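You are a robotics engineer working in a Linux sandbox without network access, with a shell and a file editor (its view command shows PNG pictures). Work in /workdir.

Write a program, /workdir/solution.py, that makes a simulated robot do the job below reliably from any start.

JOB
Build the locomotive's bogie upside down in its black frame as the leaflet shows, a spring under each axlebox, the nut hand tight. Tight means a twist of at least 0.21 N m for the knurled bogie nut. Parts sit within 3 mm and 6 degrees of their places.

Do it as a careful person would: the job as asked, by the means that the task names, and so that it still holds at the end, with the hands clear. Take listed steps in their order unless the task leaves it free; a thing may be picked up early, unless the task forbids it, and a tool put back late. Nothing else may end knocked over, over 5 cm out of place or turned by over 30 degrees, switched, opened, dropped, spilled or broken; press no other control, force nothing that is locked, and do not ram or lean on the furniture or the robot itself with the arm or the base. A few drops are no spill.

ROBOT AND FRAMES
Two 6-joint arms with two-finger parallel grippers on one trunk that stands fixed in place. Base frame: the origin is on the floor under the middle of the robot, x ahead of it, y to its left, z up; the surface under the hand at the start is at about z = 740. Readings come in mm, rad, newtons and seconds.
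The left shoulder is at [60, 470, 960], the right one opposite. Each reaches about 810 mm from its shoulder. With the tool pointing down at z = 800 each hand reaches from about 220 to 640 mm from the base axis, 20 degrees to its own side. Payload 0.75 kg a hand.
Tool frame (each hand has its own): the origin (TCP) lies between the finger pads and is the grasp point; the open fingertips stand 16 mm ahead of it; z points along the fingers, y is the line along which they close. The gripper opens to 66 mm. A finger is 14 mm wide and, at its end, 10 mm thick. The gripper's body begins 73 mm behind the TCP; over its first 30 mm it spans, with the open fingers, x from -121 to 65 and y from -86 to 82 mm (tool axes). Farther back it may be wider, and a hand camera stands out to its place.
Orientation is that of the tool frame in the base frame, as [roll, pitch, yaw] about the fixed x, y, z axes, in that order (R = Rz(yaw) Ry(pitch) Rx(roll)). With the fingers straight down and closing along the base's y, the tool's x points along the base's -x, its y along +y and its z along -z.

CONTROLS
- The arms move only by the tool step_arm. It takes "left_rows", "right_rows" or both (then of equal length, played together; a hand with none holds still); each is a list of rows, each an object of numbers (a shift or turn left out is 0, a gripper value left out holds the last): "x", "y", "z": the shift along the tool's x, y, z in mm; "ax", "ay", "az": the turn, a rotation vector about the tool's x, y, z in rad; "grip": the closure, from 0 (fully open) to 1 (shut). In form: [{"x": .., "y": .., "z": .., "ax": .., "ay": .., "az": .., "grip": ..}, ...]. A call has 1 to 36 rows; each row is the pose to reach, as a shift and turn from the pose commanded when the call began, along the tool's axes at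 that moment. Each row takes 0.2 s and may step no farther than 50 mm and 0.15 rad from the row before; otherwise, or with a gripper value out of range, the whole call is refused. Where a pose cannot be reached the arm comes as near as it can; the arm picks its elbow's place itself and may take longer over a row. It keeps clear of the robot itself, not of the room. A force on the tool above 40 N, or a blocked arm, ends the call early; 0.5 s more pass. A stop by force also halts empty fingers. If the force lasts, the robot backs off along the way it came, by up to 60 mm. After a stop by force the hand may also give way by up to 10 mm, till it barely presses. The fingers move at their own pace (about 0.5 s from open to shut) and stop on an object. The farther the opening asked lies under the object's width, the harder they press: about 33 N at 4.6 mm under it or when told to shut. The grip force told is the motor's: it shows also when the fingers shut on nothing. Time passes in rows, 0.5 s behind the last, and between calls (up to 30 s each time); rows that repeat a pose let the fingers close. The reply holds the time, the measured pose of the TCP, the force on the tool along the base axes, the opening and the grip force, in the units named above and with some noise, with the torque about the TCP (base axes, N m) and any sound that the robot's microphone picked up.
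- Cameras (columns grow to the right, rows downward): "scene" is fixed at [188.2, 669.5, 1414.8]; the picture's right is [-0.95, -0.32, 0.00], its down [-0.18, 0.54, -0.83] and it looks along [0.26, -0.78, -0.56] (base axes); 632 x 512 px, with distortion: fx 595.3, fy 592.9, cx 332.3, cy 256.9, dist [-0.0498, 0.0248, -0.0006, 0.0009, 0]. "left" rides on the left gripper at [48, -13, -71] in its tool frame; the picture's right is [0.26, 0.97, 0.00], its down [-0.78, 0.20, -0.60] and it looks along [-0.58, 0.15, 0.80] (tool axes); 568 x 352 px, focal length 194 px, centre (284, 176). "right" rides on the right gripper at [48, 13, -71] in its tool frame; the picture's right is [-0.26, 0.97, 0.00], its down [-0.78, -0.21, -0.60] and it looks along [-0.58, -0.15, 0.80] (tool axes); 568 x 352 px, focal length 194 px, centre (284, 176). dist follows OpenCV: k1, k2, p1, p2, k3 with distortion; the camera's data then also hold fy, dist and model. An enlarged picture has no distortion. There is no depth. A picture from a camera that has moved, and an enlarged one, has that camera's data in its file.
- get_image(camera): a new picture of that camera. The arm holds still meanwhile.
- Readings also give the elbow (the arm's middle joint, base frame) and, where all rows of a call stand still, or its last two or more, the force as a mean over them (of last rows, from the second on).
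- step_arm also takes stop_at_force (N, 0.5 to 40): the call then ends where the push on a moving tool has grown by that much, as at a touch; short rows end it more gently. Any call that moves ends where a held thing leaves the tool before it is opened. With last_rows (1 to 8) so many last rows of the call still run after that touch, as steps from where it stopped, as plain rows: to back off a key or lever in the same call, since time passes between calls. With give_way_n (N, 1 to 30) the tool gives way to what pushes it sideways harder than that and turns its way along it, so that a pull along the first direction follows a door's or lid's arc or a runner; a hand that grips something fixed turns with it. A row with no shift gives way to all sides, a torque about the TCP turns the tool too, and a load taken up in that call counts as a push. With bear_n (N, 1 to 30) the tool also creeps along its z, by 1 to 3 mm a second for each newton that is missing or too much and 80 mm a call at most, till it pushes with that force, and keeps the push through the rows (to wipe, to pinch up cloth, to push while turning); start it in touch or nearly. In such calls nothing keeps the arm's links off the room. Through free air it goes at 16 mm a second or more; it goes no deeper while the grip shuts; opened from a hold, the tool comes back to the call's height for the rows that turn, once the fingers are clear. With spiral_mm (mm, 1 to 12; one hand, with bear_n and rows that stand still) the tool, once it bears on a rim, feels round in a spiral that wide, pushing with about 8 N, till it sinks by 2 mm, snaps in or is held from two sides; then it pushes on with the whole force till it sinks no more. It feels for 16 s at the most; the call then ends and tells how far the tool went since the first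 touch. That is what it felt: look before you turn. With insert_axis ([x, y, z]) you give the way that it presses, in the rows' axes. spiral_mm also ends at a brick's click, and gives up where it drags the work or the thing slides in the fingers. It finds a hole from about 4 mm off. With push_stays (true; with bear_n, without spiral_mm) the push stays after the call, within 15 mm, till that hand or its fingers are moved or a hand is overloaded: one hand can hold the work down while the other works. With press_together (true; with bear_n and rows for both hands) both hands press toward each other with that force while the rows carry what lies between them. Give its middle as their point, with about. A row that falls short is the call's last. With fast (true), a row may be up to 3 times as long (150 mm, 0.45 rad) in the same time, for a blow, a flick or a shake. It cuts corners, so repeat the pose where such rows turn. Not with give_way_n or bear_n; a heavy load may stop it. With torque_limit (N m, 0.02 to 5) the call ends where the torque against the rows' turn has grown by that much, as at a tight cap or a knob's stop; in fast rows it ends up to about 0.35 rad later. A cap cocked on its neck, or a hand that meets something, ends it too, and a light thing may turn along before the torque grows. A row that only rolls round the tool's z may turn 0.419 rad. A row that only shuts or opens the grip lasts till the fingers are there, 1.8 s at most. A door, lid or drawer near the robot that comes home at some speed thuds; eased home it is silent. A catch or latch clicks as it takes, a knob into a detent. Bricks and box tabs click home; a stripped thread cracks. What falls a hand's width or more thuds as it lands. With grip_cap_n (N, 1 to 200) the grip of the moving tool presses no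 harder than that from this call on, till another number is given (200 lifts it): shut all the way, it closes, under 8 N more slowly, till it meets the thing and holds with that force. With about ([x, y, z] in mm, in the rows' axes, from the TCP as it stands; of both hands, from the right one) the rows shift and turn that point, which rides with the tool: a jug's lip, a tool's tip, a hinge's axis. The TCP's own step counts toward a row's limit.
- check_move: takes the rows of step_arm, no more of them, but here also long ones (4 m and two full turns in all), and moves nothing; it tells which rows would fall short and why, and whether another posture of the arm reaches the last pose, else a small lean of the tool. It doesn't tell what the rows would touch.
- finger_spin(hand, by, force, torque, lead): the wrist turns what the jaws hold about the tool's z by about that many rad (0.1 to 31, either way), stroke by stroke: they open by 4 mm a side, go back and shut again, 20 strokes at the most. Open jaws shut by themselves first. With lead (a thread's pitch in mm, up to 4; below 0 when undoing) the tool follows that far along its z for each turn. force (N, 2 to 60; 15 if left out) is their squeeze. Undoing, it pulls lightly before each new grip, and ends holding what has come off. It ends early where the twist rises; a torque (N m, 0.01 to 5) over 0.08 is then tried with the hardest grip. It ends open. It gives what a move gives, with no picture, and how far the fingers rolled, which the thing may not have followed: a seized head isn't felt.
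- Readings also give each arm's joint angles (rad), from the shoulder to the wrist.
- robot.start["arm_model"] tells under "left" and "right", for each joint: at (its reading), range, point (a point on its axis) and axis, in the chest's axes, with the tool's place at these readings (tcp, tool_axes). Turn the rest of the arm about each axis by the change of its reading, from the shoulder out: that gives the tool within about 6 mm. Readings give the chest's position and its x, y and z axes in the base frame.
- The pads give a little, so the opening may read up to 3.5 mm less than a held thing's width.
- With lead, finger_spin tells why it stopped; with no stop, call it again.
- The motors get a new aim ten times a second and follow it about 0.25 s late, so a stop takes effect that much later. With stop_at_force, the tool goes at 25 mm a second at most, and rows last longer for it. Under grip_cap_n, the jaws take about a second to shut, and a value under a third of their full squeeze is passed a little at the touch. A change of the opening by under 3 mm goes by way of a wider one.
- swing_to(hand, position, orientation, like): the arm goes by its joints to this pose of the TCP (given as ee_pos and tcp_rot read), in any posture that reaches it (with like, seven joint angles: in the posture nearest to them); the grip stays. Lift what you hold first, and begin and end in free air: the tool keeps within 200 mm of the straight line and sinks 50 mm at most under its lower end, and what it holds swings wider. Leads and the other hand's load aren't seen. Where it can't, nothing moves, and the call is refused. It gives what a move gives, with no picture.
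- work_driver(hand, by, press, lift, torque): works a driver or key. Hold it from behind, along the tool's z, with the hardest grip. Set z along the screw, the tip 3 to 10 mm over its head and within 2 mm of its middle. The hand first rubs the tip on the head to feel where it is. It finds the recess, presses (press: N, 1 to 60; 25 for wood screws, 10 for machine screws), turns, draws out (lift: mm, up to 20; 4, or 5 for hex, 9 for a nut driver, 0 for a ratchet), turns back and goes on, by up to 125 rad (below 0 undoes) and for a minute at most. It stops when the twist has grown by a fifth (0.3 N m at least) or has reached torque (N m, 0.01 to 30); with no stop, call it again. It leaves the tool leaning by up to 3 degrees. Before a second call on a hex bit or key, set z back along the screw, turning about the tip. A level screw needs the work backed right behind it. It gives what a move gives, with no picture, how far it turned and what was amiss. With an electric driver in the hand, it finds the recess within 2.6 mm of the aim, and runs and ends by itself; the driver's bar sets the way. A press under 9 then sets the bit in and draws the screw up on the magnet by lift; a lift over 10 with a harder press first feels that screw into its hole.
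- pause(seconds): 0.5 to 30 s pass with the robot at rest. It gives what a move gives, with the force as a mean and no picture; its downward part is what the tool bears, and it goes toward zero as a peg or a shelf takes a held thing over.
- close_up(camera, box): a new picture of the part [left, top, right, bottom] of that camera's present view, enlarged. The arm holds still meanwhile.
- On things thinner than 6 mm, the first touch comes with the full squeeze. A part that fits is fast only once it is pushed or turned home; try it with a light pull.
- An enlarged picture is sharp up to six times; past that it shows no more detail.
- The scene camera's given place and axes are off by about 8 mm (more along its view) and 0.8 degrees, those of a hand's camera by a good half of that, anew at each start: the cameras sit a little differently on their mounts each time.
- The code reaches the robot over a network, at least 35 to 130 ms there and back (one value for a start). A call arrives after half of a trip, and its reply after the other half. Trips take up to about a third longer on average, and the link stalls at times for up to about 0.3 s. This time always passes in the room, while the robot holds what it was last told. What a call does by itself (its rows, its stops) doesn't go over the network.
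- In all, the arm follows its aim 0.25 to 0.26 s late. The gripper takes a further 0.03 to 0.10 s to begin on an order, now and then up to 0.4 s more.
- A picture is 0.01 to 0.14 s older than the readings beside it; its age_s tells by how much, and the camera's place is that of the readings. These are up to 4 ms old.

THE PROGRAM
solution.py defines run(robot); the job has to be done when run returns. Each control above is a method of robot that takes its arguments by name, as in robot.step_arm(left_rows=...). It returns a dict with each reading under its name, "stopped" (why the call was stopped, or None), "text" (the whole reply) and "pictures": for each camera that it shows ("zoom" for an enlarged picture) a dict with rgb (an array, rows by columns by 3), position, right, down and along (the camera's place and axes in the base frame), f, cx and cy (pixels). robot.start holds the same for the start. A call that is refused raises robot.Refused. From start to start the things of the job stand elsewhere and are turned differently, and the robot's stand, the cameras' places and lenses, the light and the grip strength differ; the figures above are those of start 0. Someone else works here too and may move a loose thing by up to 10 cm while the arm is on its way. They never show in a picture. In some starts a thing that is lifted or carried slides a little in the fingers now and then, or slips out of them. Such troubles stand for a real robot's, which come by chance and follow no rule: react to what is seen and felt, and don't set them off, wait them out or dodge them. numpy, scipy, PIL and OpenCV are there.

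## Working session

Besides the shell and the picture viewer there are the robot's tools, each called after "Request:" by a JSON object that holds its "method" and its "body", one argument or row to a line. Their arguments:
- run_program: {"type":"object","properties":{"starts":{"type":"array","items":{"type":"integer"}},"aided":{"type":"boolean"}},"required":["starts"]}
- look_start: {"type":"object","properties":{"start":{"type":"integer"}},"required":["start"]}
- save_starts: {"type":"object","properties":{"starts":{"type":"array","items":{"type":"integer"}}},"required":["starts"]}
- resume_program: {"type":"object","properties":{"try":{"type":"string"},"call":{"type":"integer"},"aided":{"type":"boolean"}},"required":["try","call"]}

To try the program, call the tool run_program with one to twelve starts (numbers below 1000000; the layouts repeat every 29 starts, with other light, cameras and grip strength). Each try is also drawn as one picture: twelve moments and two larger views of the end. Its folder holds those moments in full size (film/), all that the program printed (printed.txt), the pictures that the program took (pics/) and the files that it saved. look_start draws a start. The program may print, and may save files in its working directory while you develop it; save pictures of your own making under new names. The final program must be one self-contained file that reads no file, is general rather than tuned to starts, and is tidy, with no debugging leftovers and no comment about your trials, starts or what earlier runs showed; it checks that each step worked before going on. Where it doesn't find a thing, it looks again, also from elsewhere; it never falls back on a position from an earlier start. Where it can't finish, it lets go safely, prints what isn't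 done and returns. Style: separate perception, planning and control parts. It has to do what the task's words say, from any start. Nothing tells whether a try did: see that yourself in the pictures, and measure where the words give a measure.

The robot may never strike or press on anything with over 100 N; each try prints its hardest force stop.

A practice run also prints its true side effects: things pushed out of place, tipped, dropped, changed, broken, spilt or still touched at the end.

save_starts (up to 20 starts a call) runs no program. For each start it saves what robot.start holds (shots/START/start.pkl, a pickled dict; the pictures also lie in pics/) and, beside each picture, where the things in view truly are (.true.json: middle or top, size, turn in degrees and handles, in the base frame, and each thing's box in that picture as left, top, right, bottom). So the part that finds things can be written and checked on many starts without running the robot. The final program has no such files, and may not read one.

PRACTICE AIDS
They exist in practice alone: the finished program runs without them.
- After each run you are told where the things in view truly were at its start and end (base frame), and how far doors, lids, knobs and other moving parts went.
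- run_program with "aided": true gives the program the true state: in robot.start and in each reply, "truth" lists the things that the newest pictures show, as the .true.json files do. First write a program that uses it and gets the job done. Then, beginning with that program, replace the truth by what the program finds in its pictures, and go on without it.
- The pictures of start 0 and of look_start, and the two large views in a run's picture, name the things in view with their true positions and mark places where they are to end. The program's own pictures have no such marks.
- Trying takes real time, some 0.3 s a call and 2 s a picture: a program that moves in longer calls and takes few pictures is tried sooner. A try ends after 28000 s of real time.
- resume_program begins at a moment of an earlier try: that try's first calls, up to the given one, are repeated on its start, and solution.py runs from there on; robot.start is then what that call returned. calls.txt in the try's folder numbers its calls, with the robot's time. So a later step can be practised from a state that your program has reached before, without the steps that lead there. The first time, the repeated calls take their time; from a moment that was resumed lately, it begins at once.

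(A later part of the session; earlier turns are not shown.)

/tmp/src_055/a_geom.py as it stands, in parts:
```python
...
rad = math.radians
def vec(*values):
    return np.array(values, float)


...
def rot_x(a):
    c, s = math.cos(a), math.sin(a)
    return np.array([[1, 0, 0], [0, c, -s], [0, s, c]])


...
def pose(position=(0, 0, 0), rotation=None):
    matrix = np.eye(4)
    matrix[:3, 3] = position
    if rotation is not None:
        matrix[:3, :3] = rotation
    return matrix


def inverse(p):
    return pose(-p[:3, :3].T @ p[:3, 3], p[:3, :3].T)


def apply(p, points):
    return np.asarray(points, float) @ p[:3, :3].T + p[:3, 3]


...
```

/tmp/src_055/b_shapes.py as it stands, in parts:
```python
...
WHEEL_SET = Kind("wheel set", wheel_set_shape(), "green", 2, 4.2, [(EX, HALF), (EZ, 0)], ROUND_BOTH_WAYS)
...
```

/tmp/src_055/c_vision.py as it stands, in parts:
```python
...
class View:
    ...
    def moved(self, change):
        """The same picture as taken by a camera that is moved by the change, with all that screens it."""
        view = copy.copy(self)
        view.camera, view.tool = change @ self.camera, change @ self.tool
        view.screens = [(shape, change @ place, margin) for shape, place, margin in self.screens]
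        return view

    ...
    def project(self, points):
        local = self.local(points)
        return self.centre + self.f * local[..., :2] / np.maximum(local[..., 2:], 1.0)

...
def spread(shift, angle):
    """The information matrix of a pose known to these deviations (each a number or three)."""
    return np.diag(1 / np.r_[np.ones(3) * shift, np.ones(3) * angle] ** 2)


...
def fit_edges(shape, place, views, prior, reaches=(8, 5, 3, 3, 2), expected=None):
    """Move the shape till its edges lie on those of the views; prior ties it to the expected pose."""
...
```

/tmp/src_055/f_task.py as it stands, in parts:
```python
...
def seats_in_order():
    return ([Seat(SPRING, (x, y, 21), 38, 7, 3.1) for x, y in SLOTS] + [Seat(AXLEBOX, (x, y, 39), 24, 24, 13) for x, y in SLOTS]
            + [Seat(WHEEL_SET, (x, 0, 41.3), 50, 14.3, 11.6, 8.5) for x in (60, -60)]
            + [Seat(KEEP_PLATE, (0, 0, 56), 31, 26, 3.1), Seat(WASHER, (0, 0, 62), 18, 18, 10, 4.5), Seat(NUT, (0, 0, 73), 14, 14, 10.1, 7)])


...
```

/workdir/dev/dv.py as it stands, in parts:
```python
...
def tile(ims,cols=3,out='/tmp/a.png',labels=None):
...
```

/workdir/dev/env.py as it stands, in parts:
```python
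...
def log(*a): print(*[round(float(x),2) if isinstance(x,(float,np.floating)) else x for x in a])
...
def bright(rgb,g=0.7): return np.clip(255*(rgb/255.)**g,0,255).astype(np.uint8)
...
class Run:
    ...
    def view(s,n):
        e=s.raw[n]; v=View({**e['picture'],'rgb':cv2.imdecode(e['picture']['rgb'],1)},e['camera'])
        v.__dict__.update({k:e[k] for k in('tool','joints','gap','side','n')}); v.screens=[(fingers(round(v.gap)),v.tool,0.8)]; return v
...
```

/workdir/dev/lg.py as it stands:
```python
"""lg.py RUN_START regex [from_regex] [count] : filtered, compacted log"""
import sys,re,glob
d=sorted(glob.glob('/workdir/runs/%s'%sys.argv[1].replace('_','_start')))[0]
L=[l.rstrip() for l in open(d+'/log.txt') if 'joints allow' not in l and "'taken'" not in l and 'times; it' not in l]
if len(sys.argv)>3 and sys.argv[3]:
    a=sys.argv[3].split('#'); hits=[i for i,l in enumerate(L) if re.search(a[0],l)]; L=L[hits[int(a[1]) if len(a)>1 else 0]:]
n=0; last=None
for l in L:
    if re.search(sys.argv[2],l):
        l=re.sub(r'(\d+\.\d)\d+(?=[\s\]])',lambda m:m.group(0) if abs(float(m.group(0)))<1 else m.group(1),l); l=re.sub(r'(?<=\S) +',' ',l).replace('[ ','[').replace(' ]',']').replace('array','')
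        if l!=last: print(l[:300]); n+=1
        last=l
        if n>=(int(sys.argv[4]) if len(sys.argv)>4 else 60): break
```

View /tmp/a.png

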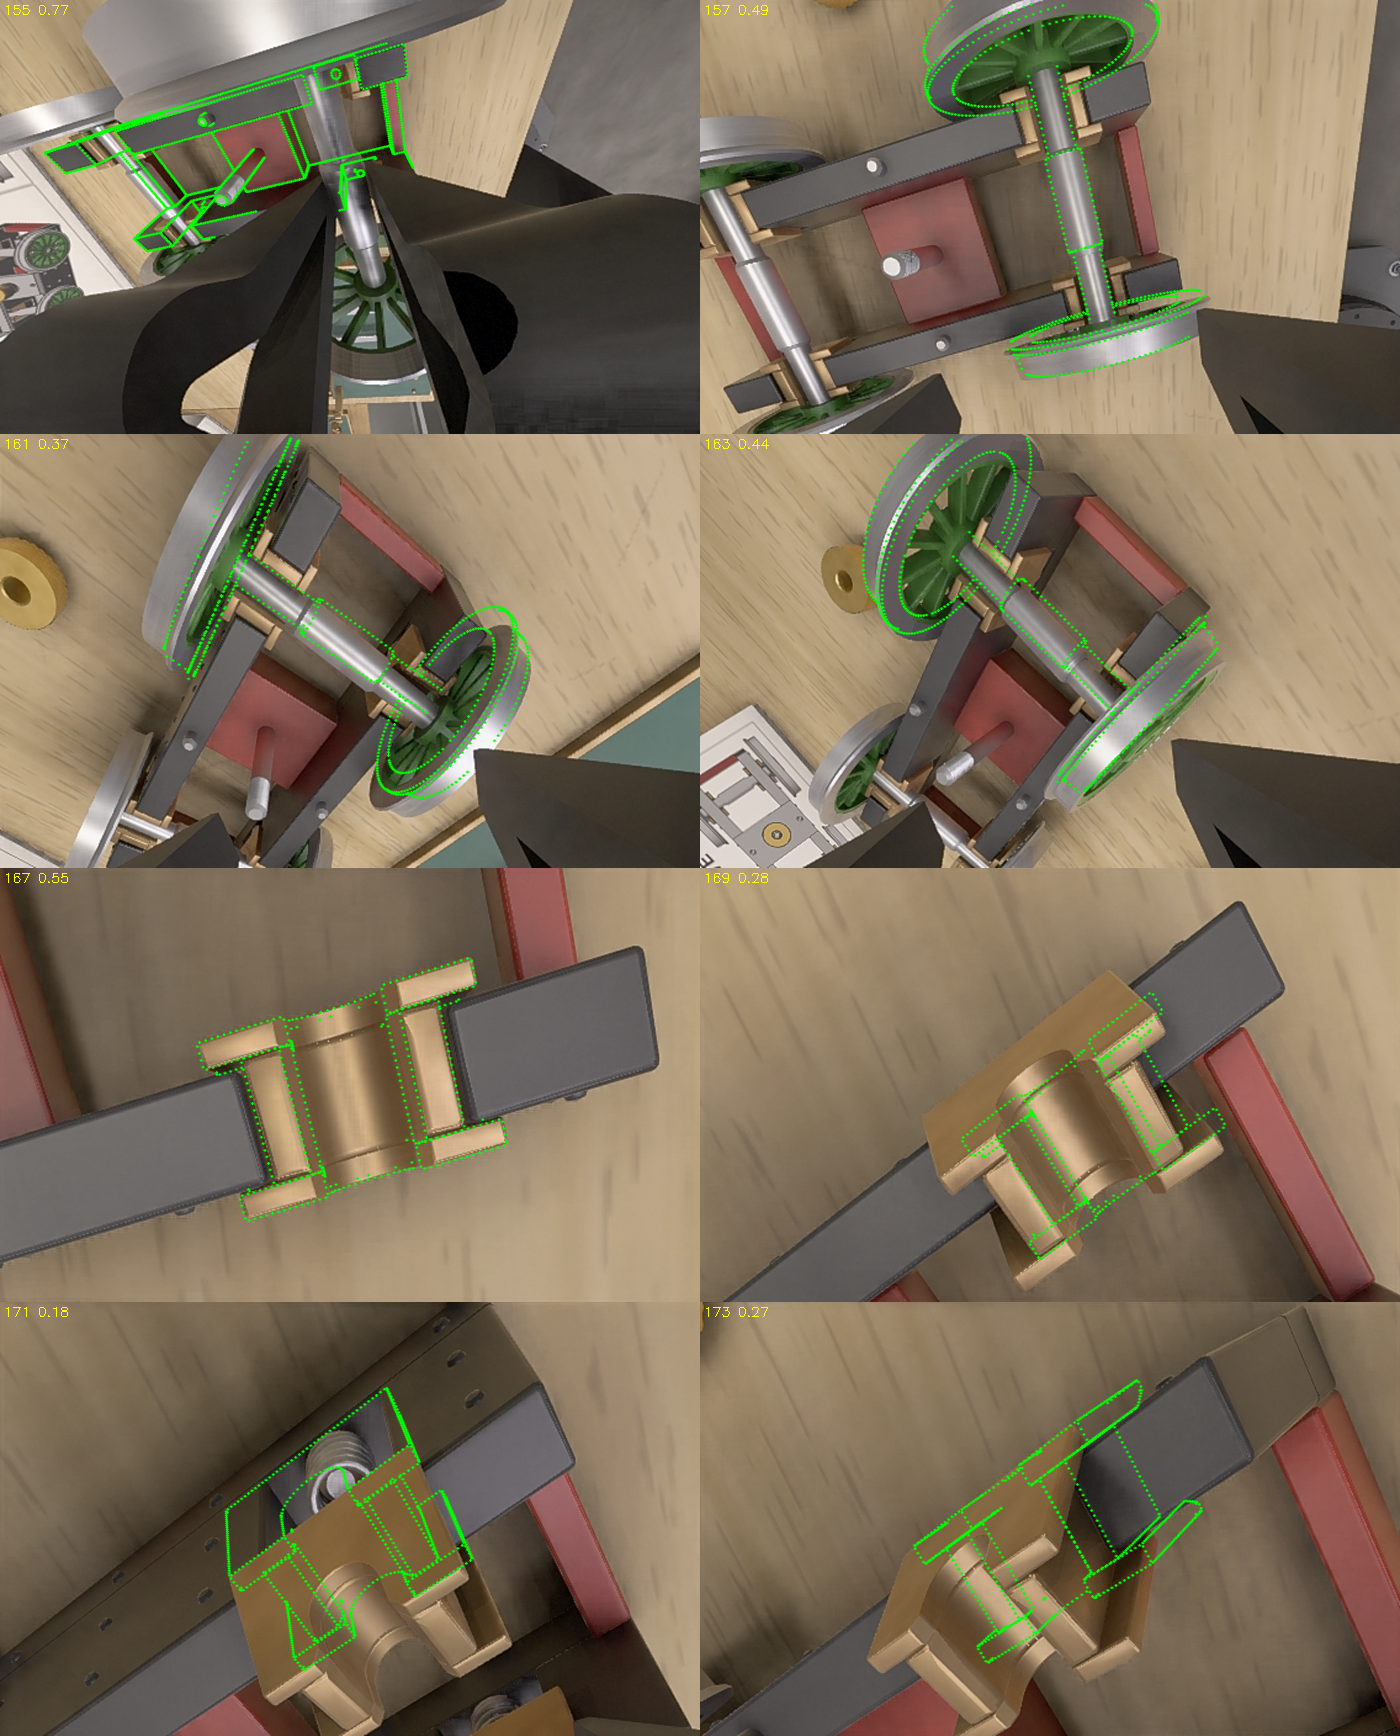

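```bash
cd /workdir && ls runs/055_start51 | head -60 | tr '\n' ' '; echo; python3 dev/lg.py 055_51 'SEATED|PRESSED|  down|BARRED|PLAN.*seat' | cut -c1-130
```

```text
calls.txt film film.png fits.pks job_0076.pk job_0106.pk job_0134.pk job_0189.pk job_0245.pk job_0290.pk job_0325.pk job_0390.pk job_0446.pk job_0524.pk job_0568trouble.pk job_0569trouble.pk job_0570trouble.pk job_0770hunt.pk job_1201hunt.pk job_1499hunt.pk lags.pks log.txt pics printed.txt solution.py views00.pks views01.pks views02.pks views03.pks views04.pks views05.pks views06.pks views07.pks 
PLAN spring right seat [389.6 -51.2 747.] [601.1 -265.3 760.8] cost 1.0 lean [0.01 0.18] 11.7 25.7 20.7 [0. 0. 13.] t 156.9 cpu 55
  down 0.83
  SEATED spring 0.55 130 [0.47 -0.12 -1.2 -1.4 -3.3 0.02]
PLAN spring right seat [435.3 -4.9 757.0] [612.1 -324.9 765.4] cost 2.1 lean [7.5 7.9] 11.7 25.7 20.7 [2.5 0. 15.] t 199.0 cpu 58.
  down 0.1
  SEATED spring 0.66 134 [0.03 0.22 -0.01 1.0 -0.33 0.01]
PLAN spring right seat [464.9 -126.9 757.] [482.9 -286.3 764.1] cost 1.0 lean [0. 0.67] 11.7 25.7 20.7 [0. 0. 13.] t 271.0 cpu 64.
  down 0.94
  SEATED spring 0.61 125 [-0.39 0. -1. 0.04 -0.4 0.]
PLAN spring right seat [432.9 0.12 757.] [494.2 -345.1 764.9] cost 2.0 lean [7.5 7.5] 11.7 25.7 20.7 [2.5 0. 15.] t 321.1 cpu 69.2
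  down 0.53
  SEATED spring 0.62 131 [-0.3 -0.09 -4. -2.4 -0.61 -0.01]
  SEATED spring 0.57 206 [-0.82 0.38 0.2 2.1 6.2 -0.06]
  SEATED spring 0.71 203 [0.14 0.63 1.9 0.06 0.17 -0.]
PLAN axlebox right seat [454. -172.2 761.0] [601.7 -265.6 782.6] cost 0.45 lean [0.08 0.51] 18.6 32.6 27.6 [0. 0. 8.] t 400.3 cpu 
  down 0.37
  SEATED axlebox 0.7 419 [0.07 -0.34 -1.0 -0.97 1.2 -0.15]
PLAN axlebox right seat [387.4 -1.2 751.0] [611.5 -324.6 783.8] cost 0.66 lean [0.14 0.66] 18.6 26.6 27.6 [0. 0. 8.] t 458.4 cpu 7
  down 0.51
  SEATED axlebox 0.61 413 [0.65 -0.11 -0.14 -1.2 -0.71 -0.04]
PLAN axlebox right seat [465.7 -462.5 751.] [482.4 -286.1 782.4] cost 0.40 lean [0. 0.81] 18.6 32.6 27.6 [0. 0. 8.] t 547.2 cpu 87
  down 1.11
  SEATED axlebox 0.65 413 [-0.07 0.17 -0.25 -0.47 -1.0 -0.03]
PLAN axlebox right seat [384.6 -16.9 751.] [493.6 -345.0 782.7] cost 1.1 lean [0. 0.57] 18.6 32.6 27.6 [0. 0. 17.] t 604.6 cpu 94.
  down 0.96
  SEATED axlebox 0.64 413 [0.59 0.15 -1.0 -0.23 -1.5 0.1]
PLAN wheel set right seat [450.1 0.03 789.] [606.3 -296.2 794.6] cost 3.5 lean [21.0 33.9] 13.0 27.0 22.0 [0. 0. 6.] t 692.7 cpu 1
  down 8.48
  SEATED wheel set 0.71 568 [0.39 0.66 0.02 -0.09 -0.02 -0.07]
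PLAN wheel set right seat [598.4 0.63 790.0] [485.6 -315.9 793.7] cost 6.5 lean [49.2 22.2] 13.0 27.0 33.0 [-0. 0. 6.] t 868.9 cpu
PLAN wheel set right seat [586.6 0.74 823.2] [485.1 -315.6 793.5] cost 5.4 lean [47.0 30.2] 13.0 27.0 33.0 [-0. 0. 6.] t 938.6 cpu
PLAN wheel set right seat [577.7 -3.7 784.6] [484.8 -316.0 791.9] cost 4.7 lean [38.2 21.5] 13.0 27.0 33.0 [-0. -0. 6.] t 964.4 cp
PLAN wheel set right seat [450.5 -495.6 778.6] [485.3 -315.6 793.3] cost 0.24 lean [0. 0.26] 13.0 27.0 33.0 [0. 0. 6.] t 1094.6 cp
  down 9.58
  SEATED wheel set 0.49 517 [0.11 -3.1 1.1 3.6 0.63 -0.13]
  PRESSED 10.7 [-4.3, -1.7, 14.3]
  SEATED wheel set 0.49 511 [0.78 -3.2 0.44 3.1 0.56 0.4]
  SEATED wheel set 0.37 551 [1.1 2.3 -3.1 1.2 0.23 1.8]
  SEATED wheel set 0.44 458 [3.3 -6.2 -1.9 1.1 0.18 -0.56]
  UNSEATED
  SEATED axlebox 0.55 371 [0.36 -0.43 -0.91 0.2 -0.75 0.14]
  SEATED axlebox 0.28 327 [-3.4 5.5 0.95 1.0 -1.7 -0.01]
  SEATED axlebox 0.18 554 [0.73 0.78 -1.0 -2.3 -2.6 -1.0]
  SEATED axlebox 0.27 679 [0.56 0.02 -2.1 -2.9 1.8 -0.85]
  UNSEATED
PLAN axlebox right seat [609.2 -461.7 751.] [490.2 -345.5 783.5] cost 0.38 lean [0. 0.39] 18.6 32.6 27.6 [0. 0. 8.] t 1310.9 cpu 1
  down -0.36
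  SEATED axlebox 0.65 390 [-0.18 -0.1 -1.4 0.41 -1.5 -0.74]
PLAN wheel set right seat [450.1 -494.8 779.] [484.7 -316.7 793.7] cost 0.24 lean [0. 0.85] 13.0 27.0 33.0 [0. 0. 6.] t 1348.8 cpu
  down 9.2
  SEATED wheel set 0.37 527 [-0.46 -0.13 -3.7 -1.8 -0.32 0.25]
  PRESSED 10.4 [-10.0, -4.3, 13.7]
  SEATED wheel set 0.53 575 [-0.44 2.7 4.2 -5.1 -0.9 -0.1]
  SEATED wheel set 0.47 576 [0.91 2.2 3.2 -3.6 -0.63 0.18]
  SEATED wheel set 0.37 540 [0.69 0.42 -0.34 0.52 0.07 -1.5]
  UNSEATED
  SEATED axlebox 0.28 354 [-0.62 -2.0 0.08 0.21 -5.7 -0.69]
  SEATED axlebox 0.28 666 [0.88 0.45 -1.2 1.5 -0.25 0.62]
  SEATED axlebox 0.22 589 [0.22 -1.4 2.9 1.3 -1.4 -0.91]
  UNSEATED
```

```bash
cd /workdir && python3 dev/lg.py 055_51 'frame|SEATED|held|down|BARRED|PLAN|PRESSED|view|TROUBLE|ease|grip|rows' 'PLAN wheel set right seat .450.1 -494' 62 | cut -c1-150; grep -n "WHEEL_SET\s*=" -A12 src/b_shapes.py | head -40; grep -n "AXLEBOX\s*=" -B8 -A6 src/b_shapes.py | head -50
```

```text
186:WHEEL_SET = Kind("wheel set", wheel_set_shape(), "green", 2, 4.2, [(EX, HALF), (EZ, 0)], ROUND_BOTH_WAYS)
187-KEEP_PLATE = Kind("keep plate", keep_plate_shape(), "steel", 1, 2.2, [(EZ, HALF), (-EZ, HALF)], TWOFOLD)
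188-WASHER = Kind("washer", washer_shape(), "steel", 1, 0.1, [(EZ, 0)], ROUND_BOTH_WAYS)
189-NUT = Kind("nut", nut_shape(), "brass", 1, 0.6, [(EZ, 0), (EX, WHOLE), (-EZ, 0)], ROUND)
190-LARGE, SMALL = (FRAME, WHEEL_SET, KEEP_PLATE), (SPRING, AXLEBOX, WASHER, NUT)
177-HALF, WHOLE = math.pi, 2 * math.pi
178-TWOFOLD = [np.eye(3), rot_z(HALF)]
179-ROUND = [rot_z(rad(a)) for a in range(0, 360, 15)]
180-ROUND_BOTH_WAYS = ROUND + [twin @ rot_x(HALF) for twin in ROUND]
181-
182-PARTS_BOARD = Kind("parts board", BOARD, "mat", 1, 0.0, [(EZ, WHOLE)], [np.eye(3)])
183-FRAME = Kind("frame", frame_shape(), "red", 1, 0.0, [(EZ, HALF)], TWOFOLD)
184-SPRING = Kind("spring", spring_shape(), "steel", 4, 0.0, [(EZ, 0), (EX, HALF)], ROUND_BOTH_WAYS)
185:AXLEBOX = Kind("axlebox", axlebox_shape(), "bronze", 4, 0.5, [(EZ, HALF), (EY, WHOLE), (EX, WHOLE), (-EZ, HALF)], TWOFOLD)
186-WHEEL_SET = Kind("wheel set", wheel_set_shape(), "green", 2, 4.2, [(EX, HALF), (EZ, 0)], ROUND_BOTH_WAYS)
187-KEEP_PLATE = Kind("keep plate", keep_plate_shape(), "steel", 1, 2.2, [(EZ, HALF), (-EZ, HALF)], TWOFOLD)
188-WASHER = Kind("washer", washer_shape(), "steel", 1, 0.1, [(EZ, 0)], ROUND_BOTH_WAYS)
189-NUT = Kind("nut", nut_shape(), "brass", 1, 0.6, [(EZ, 0), (EX, WHOLE), (-EZ, 0)], ROUND)
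190-LARGE, SMALL = (FRAME, WHEEL_SET, KEEP_PLATE), (SPRING, AXLEBOX, WASHER, NUT)Traceback (most recent call last):
  File "/workdir/dev/lg.py", line 6, in <module>
    a=sys.argv[3].split('#'); hits=[i for i,l in enumerate(L) if re.search(a[0],l)]; L=L[hits[int(a[1]) if len(a)>1 else 0]:]
                                                                                         ~~~~^^^^^^^^^^^^^^^^^^^^^^^^^^^^^^
IndexError: list index out of range
```

```bash
cd /workdir && cat dev/lg.py; python3 dev/lg.py 055_51 'frame|SEATED|held|down|BARRED|PLAN|PRESSED|view|TROUBLE|ease|grip|rows' 'PLAN wheel set#7' 62 | cut -c1-150; sed -n '/^def axlebox_shape/,/^def keep_plate_shape/p' src/b_shapes.py
```

```text
"""lg.py RUN_START regex [from_regex] [count] : filtered, compacted log"""
import sys,re,glob
d=sorted(glob.glob('/workdir/runs/%s'%sys.argv[1].replace('_','_start')))[0]
L=[l.rstrip() for l in open(d+'/log.txt') if 'joints allow' not in l and "'taken'" not in l and 'times; it' not in l]
if len(sys.argv)>3 and sys.argv[3]:
    a=sys.argv[3].split('#'); hits=[i for i,l in enumerate(L) if re.search(a[0],l)]; L=L[hits[int(a[1]) if len(a)>1 else 0]:]
n=0; last=None
for l in L:
    if re.search(sys.argv[2],l):
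        l=re.sub(r'(\d+\.\d)\d+(?=[\s\]])',lambda m:m.group(0) if abs(float(m.group(0)))<1 else m.group(1),l); l=re.sub(r'(?<=\S) +',' ',l).replace('[ ','[').replace(' ]',']').replace('array','')
        if l!=last: print(l[:300]); n+=1
        last=l
        if n>=(int(sys.argv[4]) if len(sys.argv)>4 else 60): break
PLAN wheel set right seat [450.1 -494.8 779.] [484.7 -316.7 793.7] cost 0.24 lean [0. 0.85] 13.0 27.0 33.0 [0. 0. 6.] t 1348.8 cpu 160.5
      rows 832 right 2 [517.8 -368.7 863.6] 12.6
      rows 833 right 22 [486.2 -318.2 859.6] 12.6
    view 209 f 194
  frame 0.73 1012 [0.28 0.76 -1.1 0.52 0.04 -0.23] z 743.11
      rows 835 right 2 [486.2 -317.1 859.9] 39.0
      rows 836 right 12 [450.8 -491.7 850.0] 39.0
    view 210 f 273
      rows 838 right 2 [450.6 -491.8 850.1] 26.8
      rows 839 right 7 [443.2 -489.8 793.9] 26.8
      rows 840 right 2 [442.4 -490.7 788.1] 26.8
    ease [0.08 -2.3 -5.] [0.94 -1.3 -0.21] [2.7, 1.0, 4.3] 0
      rows 841 right 2 [441.6 -491. 786.3] 26.8
    ease [0.94 -1.3 0.] [1.7 -1.1 1.6] [-4.9, 0.3, 3.4] 0
      rows 842 right 2 [442.2 -493.4 785.2] 26.8
    ease [1.7 -1.1 0.] [1.0 1.3 2.7] [-1.6, 0.1, 3.7] 0
      rows 843 right 2 [443.9 -493.2 788.7] 26.8
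    ease [1.0 1.3 2.7] [-0.63 1.1 -0.8] [9.1, -0.9, -6.8] 0
      rows 844 right 2 [443.9 -493.2 788.8] 26.8
    ease [-0.63 1.1 0.] [-0.63 1.1 -0.9] [5.0, -0.6, -5.7] 0
      rows 845 right 2 [442.5 -491.8 786.7] 26.8
    ease [-0.63 1.1 -0.9] [0.82 -0.33 1.2] [-3.3, -1.3, 2.5] 0
      rows 846 right 2 [442.4 -491.6 786.6] 12.3
  grip -1.2 12.3 13.0 [-0.91 0.46 -1.3 0.41 0.26 0.24]
      rows 847 right 2 [442.4 -491.6 786.6] 12.3
      rows 848 right 2 [443.9 -491.7 789.4] 12.3
      rows 849 right 2 [444.3 -491.4 796.7] 12.3
      rows 850 right 18 [483.6 -322.5 875.2] 12.3
    view 211 f 194
  held 0.72 268 [1.5 -0.06 -0.82 0. 1.8 0.33]
    view 212 f 194
  frame 0.78 705 [-0.43 0.24 0.63 0.04 0.36 -0.03] z 743.74
      rows 853 right 5 [484.6 -313.0 850.4] 12.3
    view 213 f 194
  held 0.71 267 [0.01 0.02 -0.15 -0. 0. -0.]
    view 214 f 194
  frame 0.77 659 [0.52 -0.32 -0.11 -0.23 -0.23 -0.06] z 743.63
      rows 856 right 7 [485.2 -313.4 812.2] 12.3
      rows 857 right 2 [483.6 -314.5 807.8] 12.3
    ease [-0.31 -1.0 -4.] [1.3 0.08 -1.9] [1.3, 1.1, 0.2] 0
      rows 858 right 2 [483.8 -315.2 805.0] 12.3
    ease [1.3 0.08 -1.9] [1.0 0.72 0.84] [-5.5, -2.2, 0.7] 0
      rows 859 right 2 [484.3 -315.1 804.7] 12.3
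    ease [1.0 0.72 0.] [0.54 0.67 1.1] [-4.1, -1.4, -0.9] 0
      rows 860 right 2 [486.5 -314.9 804.6] 12.3
    ease [0.54 0.67 0.] [-1.6 0.5 1.2] [2.3, 0.7, -1.3] 0
      rows 861 right 2 [486.1 -314.9 804.4] 12.3
    ease [-1.6 0.5 0.] [-1.2 0.45 1.4] [1.2, 1.1, -3.8] 0
      rows 862 right 2 [485.8 -314.8 804.] 12.3
    ease [-1.2 0.45 0.] [-0.93 0.33 1.8] [1.4, 0.1, -3.9] 0
      rows 863 right 2 [485.5 -314.9 803.9] 12.3
    ease [-0.93 0.33 0.] [-0.65 0.45 1.9] [0.5, 0.3, -3.3] 0
      rows 864 right 2 [482.7 -315.8 803.9] 12.3
    ease [-0.65 0.45 0.] [2.2 1.3 1.8] [-8.4, -4.6, -2.6] 0
      rows 865 right 2 [483.7 -315.4 803.9] 12.3
    ease [2.2 1.3 0.] [1.2 0.98 1.9] [-2.6, -1.4, -1.7] 0
      rows 866 right 2 [485.2 -314.1 803.9] 12.3
    ease [1.2 0.98 0.] [-0.31 -0.3 1.9] [-1.2, -0.6, -1.2] 0
      rows 867 right 2 [485.3 -313.7 801.3] 12.3
    ease [-0.31 -0.3 -4.5] [-0.46 -0.73 -4.0] [-5.6, -3.3, 2.2] 0
      rows 868 right 2 [485.2 -313.9 799.5] 12.3
    ease [-0.46 -0.73 -4.0] [-0.29 -0.5 -2.2] [-5.5, -2.2, 3.0] 0
def axlebox_shape():
    shape, wide, inner, groove = Shape(0.7), 9.3, 6.6, 5.35
    arc = [(groove * math.cos(a), 4.9 - groove * math.sin(a)) for a in np.linspace(0, math.pi / 2, 6)]
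    for side in (1, -1):
        for (x0, z0), (x1, z1) in zip(arc, arc[1:]):
            shape.solid([(side * x, y, z) for y in (-wide, wide)
                         for x, z in ((x0, z0), (x1, z1), (x0, -10.99), (x1, -10.99))], edges=False)
            for y in (-wide, wide):
                shape.line((side * x0, y, z0), (side * x1, y, z1))
        shape.solid([(side * x, y, z) for y in (-inner, inner) for x, z in
                     ((groove, -11), (8.7, -11), (10.9, -7), (10.9, 10.5), (groove + 1.3, 10.5), (groove, 8))])
        for face in (1, -1):
            shape.solid([(side * x, face * y, z) for x in (groove, 15)
                         for y, z in ((wide, -11), (inner + 1.5, -11), (inner, -7), (inner, 11), (wide, 11))])
        shape.line((-groove, side * wide, -11), (groove, side * wide, -11))
    return shape.finish()


def wheel_set_shape():
    """The axle lies along z."""
    shape = Shape(2.0)
    shape.lathe([(6.5, -15.6), (6.5, 15.6)])
    for side in (pose(), pose(rotation=rot_x(math.pi))):
        shape.lathe([(5, 16.6), (5, 42)], side, rings=[])
        shape.lathe([(39, 42), (39, 44.1)], side)
        shape.lathe([(36.7, 44.1), (36, 53)], side, rings=[1])
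        for z in (42, 53):
            shape.ring(30.6, side @ pose(z * EZ))
    return shape.finish()


def keep_plate_shape():
```

```bash
cd /workdir && grep -h PRESSED runs/*/log.txt | cut -c1-60 | sort | uniq | head -30; sed -n '/^def fit_seated/,/^    def [a-z_]*(/p' src/d_stock.py | head -5; grep -n "def fit_seated" -A22 src/d_stock.py; grep -n "^def \|^class \|    def " src/c_vision.py
```

```text
  PRESSED 10.47 [-10.0, -4.3, 13.7]
  PRESSED 10.74 [-4.3, -1.7, 14.3]
  PRESSED 10.8 [-1.9, -1.0, 14.5]
  PRESSED 10.81 [-4.8, -3.4, 11.3]
  PRESSED 10.97 [-5.4, -1.9, 13.1]
  PRESSED 11.07 [-7.1, -2.6, 10.7]
  PRESSED 9.59 [-3.6, 0.4, 11.2]
152:    def fit_seated(self, part, view):
153-        """The fit of a part near where it should sit."""
154-        view, shape = view.screened(self.room(part).bodies), part.kind.shape
155-        fit = fit_edges(shape, part.pose, [view], spread(3, 0.1), (10, 7, 5, 3, 3, 2))
156-        slid = slide_search(shape, part.pose, view, 6 * view.scale_at(part.middle)).pose
157-        farther = fit_edges(shape, slid, [view], spread(4, 0.1), (10, 7, 5, 3, 3, 2), part.pose)
158-        fit = farther if farther.score > fit.score + 0.08 else fit
159-        fit.pose = aligned(part.kind, fit.pose, part.pose)
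160-        return fit
161-
162-
163-def slips_of(kind):
164-    """How a held part may be off its grasp: along the tool's x and z, and by a swing (degrees).
165-
166-    A spring's picture does not tell its distance well enough to allow for both shifts at once.
167-    """
168-    if kind is SPRING:
169-        return np.array([(x, 0, 0) for x in np.arange(-2.5, 2.1, 0.25)] + [(0, z, 0) for z in np.arange(2.75, 7.1, 0.25)])
170-    swings = np.arange(-20, 21, 2 if kind in LARGE else 4)
171-    return np.stack(np.meshgrid(np.arange(-6, 6.1, 0.5), np.arange(-8 if kind is NUT else -3, 8.1, 0.5), swings), -1).reshape(-1, 3)
172-
173-
174-def fit_held(kind, view, grasp):
5:class View:
8:    def __init__(self, picture, camera):
13:    def show(self, rgb):
17:    def showing(self, image, blur):
23:    def cut(self, point, half, grain):
34:    def screened(self, bodies, margin=-0.3):
40:    def moved(self, change):
47:    def scale_at(self, point):
50:    def chroma(self):
55:    def eye(self):
58:    def local(self, points):
61:    def project(self, points):
65:    def rays(self, pixels):
69:    def on_level(self, pixels, height):
73:    def sees(self, points, border=3):
83:    def sample(self, image, pixels):
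87:    def edges_of(self, shape, place):
100:    def contrast(self, pixels, normals, reach):
111:    def nearest_edges(self, pixels, normals, reach):
123:    def pixel_rates(self, points, normals):
133:def spread(shift, angle):
138:class Fit:
141:    def __init__(self, place, score, count, information=None):
146:def fit_edges(shape, place, views, prior, reaches=(8, 5, 3, 3, 2), expected=None):
175:def slide_search(shape, place, view, reach, most=300):
193:def edge_support(shape, place, view, changes):
208:def map_for(normals):
212:def edge_maps(view):
229:def discount(view, bodies):
```

```bash
cd /workdir && grep -l PRESSED runs/*/log.txt; sed -n 133,192p src/c_vision.py; python3 - <<'E'
exec(open('/workdir/dev/env.py').read())
r=Run('055_51')
FR={f[0]:f[2] for f in r.fits if f[1]=='frame'}
print(sorted(n for n in FR if 150<n<260))
def multi(ns):
    F0=FR[ns[0]-1]
    V=[r.view(n).moved(F0@inverse(FR[n-1])) for n in ns]
    seat=[s for s in seats_in_order() if s.kind is WHEEL_SET][1]
    best=[]
    for dz in (0,3,6,9,12):
      for tilt in (-10,-5,0,5,10):
        P=F0@pose(seat.position+(0,0,dz),rot_x(rad(tilt))@seat.pose[:3,:3])
        f=fit_edges(WHEEL_SET.shape,P,V,spread(5,0.15),(10,7,5,3,3,2))
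        best.append((f.score,f))
    best.sort(key=lambda b:-b[0])
    for s,f in best[:2]:
        L=inverse(F0)@f.pose
        print(ns,round(s,2),L[:3,3].round(1),L[:3,2].round(3),'ends',apply(L,np.array([[0,0,30],[0,0,-30.]])).round(1).tolist())
multi([157]);multi([159,161,163])
E
```

```text
runs/055_start49/log.txt
runs/055_start51/log.txt
def spread(shift, angle):
    """The information matrix of a pose known to these deviations (each a number or three)."""
    return np.diag(1 / np.r_[np.ones(3) * shift, np.ones(3) * angle] ** 2)


class Fit:
    """A fitted pose, the share of the shape's edges that the pictures bear out, and their number."""

    def __init__(self, place, score, count, information=None):
        self.pose, self.score, self.count, self.information = place, score, count, information
        self.flat = False


def fit_edges(shape, place, views, prior, reaches=(8, 5, 3, 3, 2), expected=None):
    """Move the shape till its edges lie on those of the views; prior ties it to the expected pose."""
    expected = place if expected is None else expected
    score, count, information = 0.0, 0, np.zeros((6, 6))
    for reach in reaches:
        rates, offsets, weights = [np.zeros((0, 6))], [np.zeros(0)], [np.zeros(0)]
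        for view in views:
            points, pixels, normals = view.edges_of(shape, place)
            if len(points):
                offset, weight = view.nearest_edges(pixels, normals, reach)
                rate = view.pixel_rates(points, normals)
                rates.append(np.c_[rate, np.cross(points - place[:3, 3], rate)])
                offsets.append(offset)
                weights.append(weight)
        rates, offsets, weights = np.vstack(rates), np.concatenate(offsets), np.concatenate(weights)
        if len(offsets) < 8:
            return Fit(place, 0.0, 0, information)
        pull, step = prior @ difference(expected, place), np.zeros(6)
        for width in (0.6 * reach, 0.45 * reach, 0.35 * reach):
            robust = weights / (1 + ((offsets - rates @ step) / width) ** 2) ** 2
            weighted = rates * (robust / (1.5 * max(width, 1.0)) ** 2)[:, None]
            information = weighted.T @ rates
            step = np.linalg.solve(information + prior, weighted.T @ offsets + pull)
        place = nudged(place, step)
        score = float(np.mean(weights * np.exp(-0.5 * ((offsets - rates @ step) / 1.2) ** 2)))
        count = len(offsets)
    return Fit(place, score, count, information)


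def slide_search(shape, place, view, reach, most=300):
    """The shape slid across the view, by up to reach pixels, to where most edges bear it out."""
    points, pixels, normals = view.edges_of(shape, place)
    if len(points) < 8:
        return Fit(place, 0.0, 0)
    pick = np.linspace(0, len(points) - 1, min(most, len(points))).astype(int)
    maps = edge_maps(view)
    reach = min(int(reach), EDGE_MAP_RIM)
    total = np.zeros((2 * reach + 1, 2 * reach + 1), np.float32)
    for (u, v), index in zip(np.round(pixels[pick]).astype(int) + EDGE_MAP_RIM, map_for(normals[pick])):
        total += maps[index][v - reach:v + reach + 1, u - reach:u + reach + 1]
    v, u = np.unravel_index(total.argmax(), total.shape)
    middle = points.mean(0)
    ray = view.rays(view.project(middle) + vec(u - reach, v - reach))
    shift = view.eye + ray * norm(middle - view.eye) - middle
    return Fit(shifted(place, shift), float(total[v, u]) / len(pick), len(points))


[153, 155, 156, 158, 160, 162, 166, 168, 170, 172, 176, 180, 184, 191, 196, 204, 206, 207, 209, 212, 214, 215, 217, 219, 221, 225, 227, 229, 233, 235, 236, 242, 244, 245, 247, 250, 252, 253, 255, 257, 259]
[157] 0.64 [-60.2  -1.9  46.9] [-0.01 -0.99 -0.16] ends [[-60.4, -31.5, 42.1], [-60.1, 27.7, 51.6]]
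[157] 0.62 [-60.2  -1.9  47. ] [-0.01 -0.99 -0.15] ends [[-60.4, -31.6, 42.4], [-60.1, 27.7, 51.6]]
[159, 161, 163] 0.57 [-59.2  -1.6  48.1] [-0.   -0.99 -0.15] ends [[-59.3, -31.2, 43.6], [-59.1, 28.1, 52.6]]
[159, 161, 163] 0.57 [-59.2  -1.5  48.1] [-0.   -0.99 -0.15] ends [[-59.3, -31.2, 43.6], [-59.1, 28.1, 52.6]]
```

```bash
cd /workdir && python3 - <<'E'
exec(open('/workdir/dev/env.py').read())
def multi(r,ns):
    FR={f[0]:f[2] for f in r.fits if f[1]=='frame'}
    F0=FR[ns[0]-1]
    V=[r.view(n).moved(F0@inverse(FR[n-1])) for n in ns]
    W=[f for f in r.fits if f[0]==ns[0]][0][2]
    seat=[s for s in seats_in_order() if s.kind is WHEEL_SET][int(apply(inverse(F0),W[:3,3])[0]<0)]
    best=[]
    for dz in (0,3,6,9,12):
      for tilt in (-10,-5,0,5,10):
        P=F0@pose(seat.position+(0,0,dz),rot_x(rad(tilt))@seat.pose[:3,:3])
        f=fit_edges(WHEEL_SET.shape,P,V,spread(5,0.15),(10,7,5,3,3,2))
        best.append((f.score,f))
    best.sort(key=lambda b:-b[0])
    for s,f in best[:1]:
        L=inverse(F0)@f.pose
        print(ns,round(s,2),L[:3,3].round(1),L[:3,2].round(3),'ends',apply(L,np.array([[0,0,30],[0,0,-30.]])).round(1).tolist())
import re
for run in ('055_51','055_49'):
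    r=Run(run); L=open(r.d+'/log.txt').read().split('\n'); n=None
    for l in L:
        m=re.match(r'\s+view (\d+)',l)
        if m: n=int(m.group(1))
        if 'SEATED wheel' in l: multi(r,[n])
        if 'PRESSED' in l or 'down' in l and float(l.split()[1])>7 and 0: print(l)
        if 'PLAN wheel set right seat' in l: print(l[:100])
E
```

```text
PLAN wheel set right seat  [450.12   0.03 789.  ] [ 606.33 -296.22  794.67] cost 3.55 lean [21.09 33
[132] 0.66 [60.5  0.6 41.4] [-0. -1.  0.] ends [[60.5, -29.4, 41.5], [60.5, 30.6, 41.3]]
PLAN wheel set right seat  [598.43   0.63 790.05] [ 485.65 -315.98  793.74] cost 6.52 lean [49.29 22
PLAN wheel set right seat  [586.66   0.74 823.24] [ 485.15 -315.62  793.57] cost 5.45 lean [47.03 30
PLAN wheel set right seat  [577.73  -3.76 784.66] [ 484.82 -316.02  791.93] cost 4.76 lean [38.24 21
PLAN wheel set right seat  [ 450.53 -495.61  778.67] [ 485.39 -315.68  793.36] cost 0.24 lean [0.   
[157] 0.64 [-60.2  -1.9  46.9] [-0.01 -0.99 -0.16] ends [[-60.4, -31.5, 42.1], [-60.1, 27.7, 51.6]]
  PRESSED 10.74 [-4.3, -1.7, 14.3]
[159] 0.62 [-59.7  -1.8  46.7] [ 0.   -0.99 -0.15] ends [[-59.6, -31.5, 42.1], [-59.7, 27.8, 51.3]]
[161] 0.71 [-58.9  -1.2  47.5] [ 0.   -0.99 -0.16] ends [[-58.9, -30.8, 42.7], [-59.0, 28.4, 52.4]]
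[163] 0.66 [-58.3  -2.7  46.6] [ 0.   -0.99 -0.15] ends [[-58.3, -32.4, 42.0], [-58.3, 26.9, 51.1]]
PLAN wheel set right seat  [ 450.19 -494.82  779.  ] [ 484.77 -316.75  793.78] cost 0.24 lean [0.   
[216] 0.67 [-60.    1.4  46.6] [ 0.01 -0.99  0.16] ends [[-59.8, -28.2, 51.4], [-60.2, 31.0, 41.8]]
  PRESSED 10.47 [-10.0, -4.3, 13.7]
[218] 0.64 [-59.8   1.7  46.6] [-0.01 -0.99  0.16] ends [[-60.1, -27.9, 51.4], [-59.5, 31.3, 41.9]]
[220] 0.61 [-58.8   2.3  47.1] [-0.   -0.99  0.14] ends [[-58.9, -27.4, 51.4], [-58.8, 32.0, 42.8]]
[222] 0.72 [-58.6   1.1  47.3] [-0.01 -0.99  0.16] ends [[-58.9, -28.5, 52.0], [-58.4, 30.8, 42.7]]
PLAN wheel set right seat  [ 450.67 -495.83  779.  ] [ 479.15 -303.34  793.2 ] cost 0.24 lean [0.   
[254] 0.63 [-60.   -2.1  47.2] [-0.02 -0.98 -0.17] ends [[-60.4, -31.6, 42.0], [-59.5, 27.5, 52.3]]
  PRESSED 10.97 [-5.4, -1.9, 13.1]
[256] 0.62 [-59.5  -2.   47.1] [-0.01 -0.98 -0.17] ends [[-59.9, -31.6, 42.0], [-59.1, 27.5, 52.2]]
[258] 0.68 [-58.9  -1.3  48.4] [-0.02 -0.98 -0.18] ends [[-59.4, -30.8, 43.1], [-58.4, 28.2, 53.7]]
[260] 0.66 [-58.   -3.   46.9] [-0.02 -0.99 -0.17] ends [[-58.5, -32.6, 41.9], [-57.5, 26.6, 51.9]]
PLAN wheel set right seat  [ 448.9  -495.09  779.  ] [ 479.12 -303.08  792.83] cost 0.24 lean [0.  0
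[276] 0.66 [-60.1  -2.   47. ] [-0.01 -0.99 -0.16] ends [[-60.3, -31.7, 42.2], [-59.9, 27.6, 51.7]]
  PRESSED 10.8 [-1.9, -1.0, 14.5]
[278] 0.64 [-59.5  -1.9  46.8] [-0.01 -0.99 -0.16] ends [[-59.8, -31.5, 42.1], [-59.3, 27.8, 51.6]]
[280] 0.69 [-58.5  -1.5  47.3] [-0.01 -0.99 -0.15] ends [[-58.8, -31.1, 42.6], [-58.2, 28.1, 51.9]]
[282] 0.67 [-59.7  -0.   46.2] [-0.01 -0.98 -0.18] ends [[-59.9, -29.6, 40.8], [-59.5, 29.5, 51.6]]
PLAN wheel set right seat  [ 452.9  -495.19  779.  ] [ 476.79 -306.6   793.5 ] cost 0.24 lean [0.   
[339] 0.65 [-59.2  -1.9  46.9] [-0.03 -0.99 -0.16] ends [[-60.0, -31.5, 42.2], [-58.4, 27.7, 51.6]]
  PRESSED 10.81 [-4.8, -3.4, 11.3]
[341] 0.65 [-58.2  -1.7  46.8] [-0.05 -0.99 -0.15] ends [[-59.6, -31.3, 42.2], [-56.7, 28.0, 51.4]]
[343] 0.65 [-57.8  -1.1  47.5] [-0.05 -0.99 -0.16] ends [[-59.2, -30.6, 42.6], [-56.4, 28.5, 52.3]]
[345] 0.68 [-57.2  -2.1  47.2] [-0.05 -0.99 -0.15] ends [[-58.7, -31.7, 42.7], [-55.7, 27.5, 51.7]]
PLAN wheel set right seat  [ 448.01 -494.07  779.  ] [ 477.18 -306.44  793.26] cost 0.24 lean [0.   
[363] 0.66 [-59.6  -1.9  46.9] [-0.   -0.99 -0.16] ends [[-59.7, -31.6, 42.2], [-59.4, 27.7, 51.6]]
  PRESSED 11.07 [-7.1, -2.6, 10.7]
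[365] 0.65 [-58.9  -1.8  46.9] [-0.02 -0.99 -0.16] ends [[-59.5, -31.4, 42.2], [-58.2, 27.9, 51.5]]
[367] 0.65 [-58.4  -1.2  47.6] [-0.02 -0.99 -0.16] ends [[-59.1, -30.8, 42.8], [-57.7, 28.4, 52.4]]
[369] 0.69 [-57.7  -2.5  46.9] [-0.02 -0.99 -0.15] ends [[-58.3, -32.2, 42.3], [-57.1, 27.1, 51.4]]
PLAN wheel set right seat  [543.98  61.82 790.81] [ 511.83 -389.31  786.62] cost 5.22 lean [48.97 21
[125] 0.61 [60.  -2.2 46.3] [-0.01 -0.99 -0.16] ends [[59.7, -31.8, 41.4], [60.2, 27.4, 51.2]]
  PRESSED 9.59 [-3.6, 0.4, 11.2]
[127] 0.57 [59.9 -2.2 46.6] [-0.   -0.99 -0.14] ends [[59.9, -31.9, 42.3], [60.0, 27.5, 50.8]]
[129] 0.5 [59.4 -2.8 47.9] [ 0.01 -0.99 -0.15] ends [[59.6, -32.5, 43.3], [59.2, 26.8, 52.5]]
[131] 0.54 [60.9 -2.5 48.2] [-0.01 -0.99 -0.15] ends [[60.5, -32.2, 43.8], [61.3, 27.2, 52.6]]
PLAN wheel set right seat  [ 494.45 -192.77  779.  ] [ 511.05 -390.72  785.97] cost 0.23 lean [0.   
[173] 0.6 [60.   0.7 40.9] [-0. -1.  0.] ends [[60.0, -29.3, 40.9], [60.0, 30.7, 40.9]]
PLAN wheel set right seat  [400.7   31.59 788.67] [ 398.06 -424.95  786.82] cost 1.90 lean [21.09 14
[187] 0.56 [-59.4   0.4  40.7] [ 0.01 -1.   -0.  ] ends [[-59.1, -29.6, 40.6], [-59.7, 30.4, 40.8]]
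```

```bash
cd /workdir && python3 - <<'E'
exec(open('/workdir/dev/env.py').read())
r=Run('055_51')
FR={f[0]:f[2] for f in r.fits if f[1]=='frame'}
ims=[];lab=[]
for n,pt in ((157,(-60,38,50)),(157,(-60,-38,44)),(161,(-60,38,50)),(161,(-60,-38,44)),(163,(-60,38,50)),(163,(-60,-38,44)),(132,(60,38,44)),(132,(60,-38,44)),(216,(-60,-38,50))):
    v=r.view(n); u,w=v.project(apply(FR[n-1],vec(*pt))).astype(int)
    im=cv2.copyMakeBorder(bright(v.rgb),60,60,60,60,0)[w:w+120,u:u+120]
    ims.append(cv2.resize(im,None,fx=4,fy=4,interpolation=cv2.INTER_CUBIC)); lab.append('%d %s'%(n,pt))
tile(ims,3,labels=lab)
E
```

```text
(no output)
```

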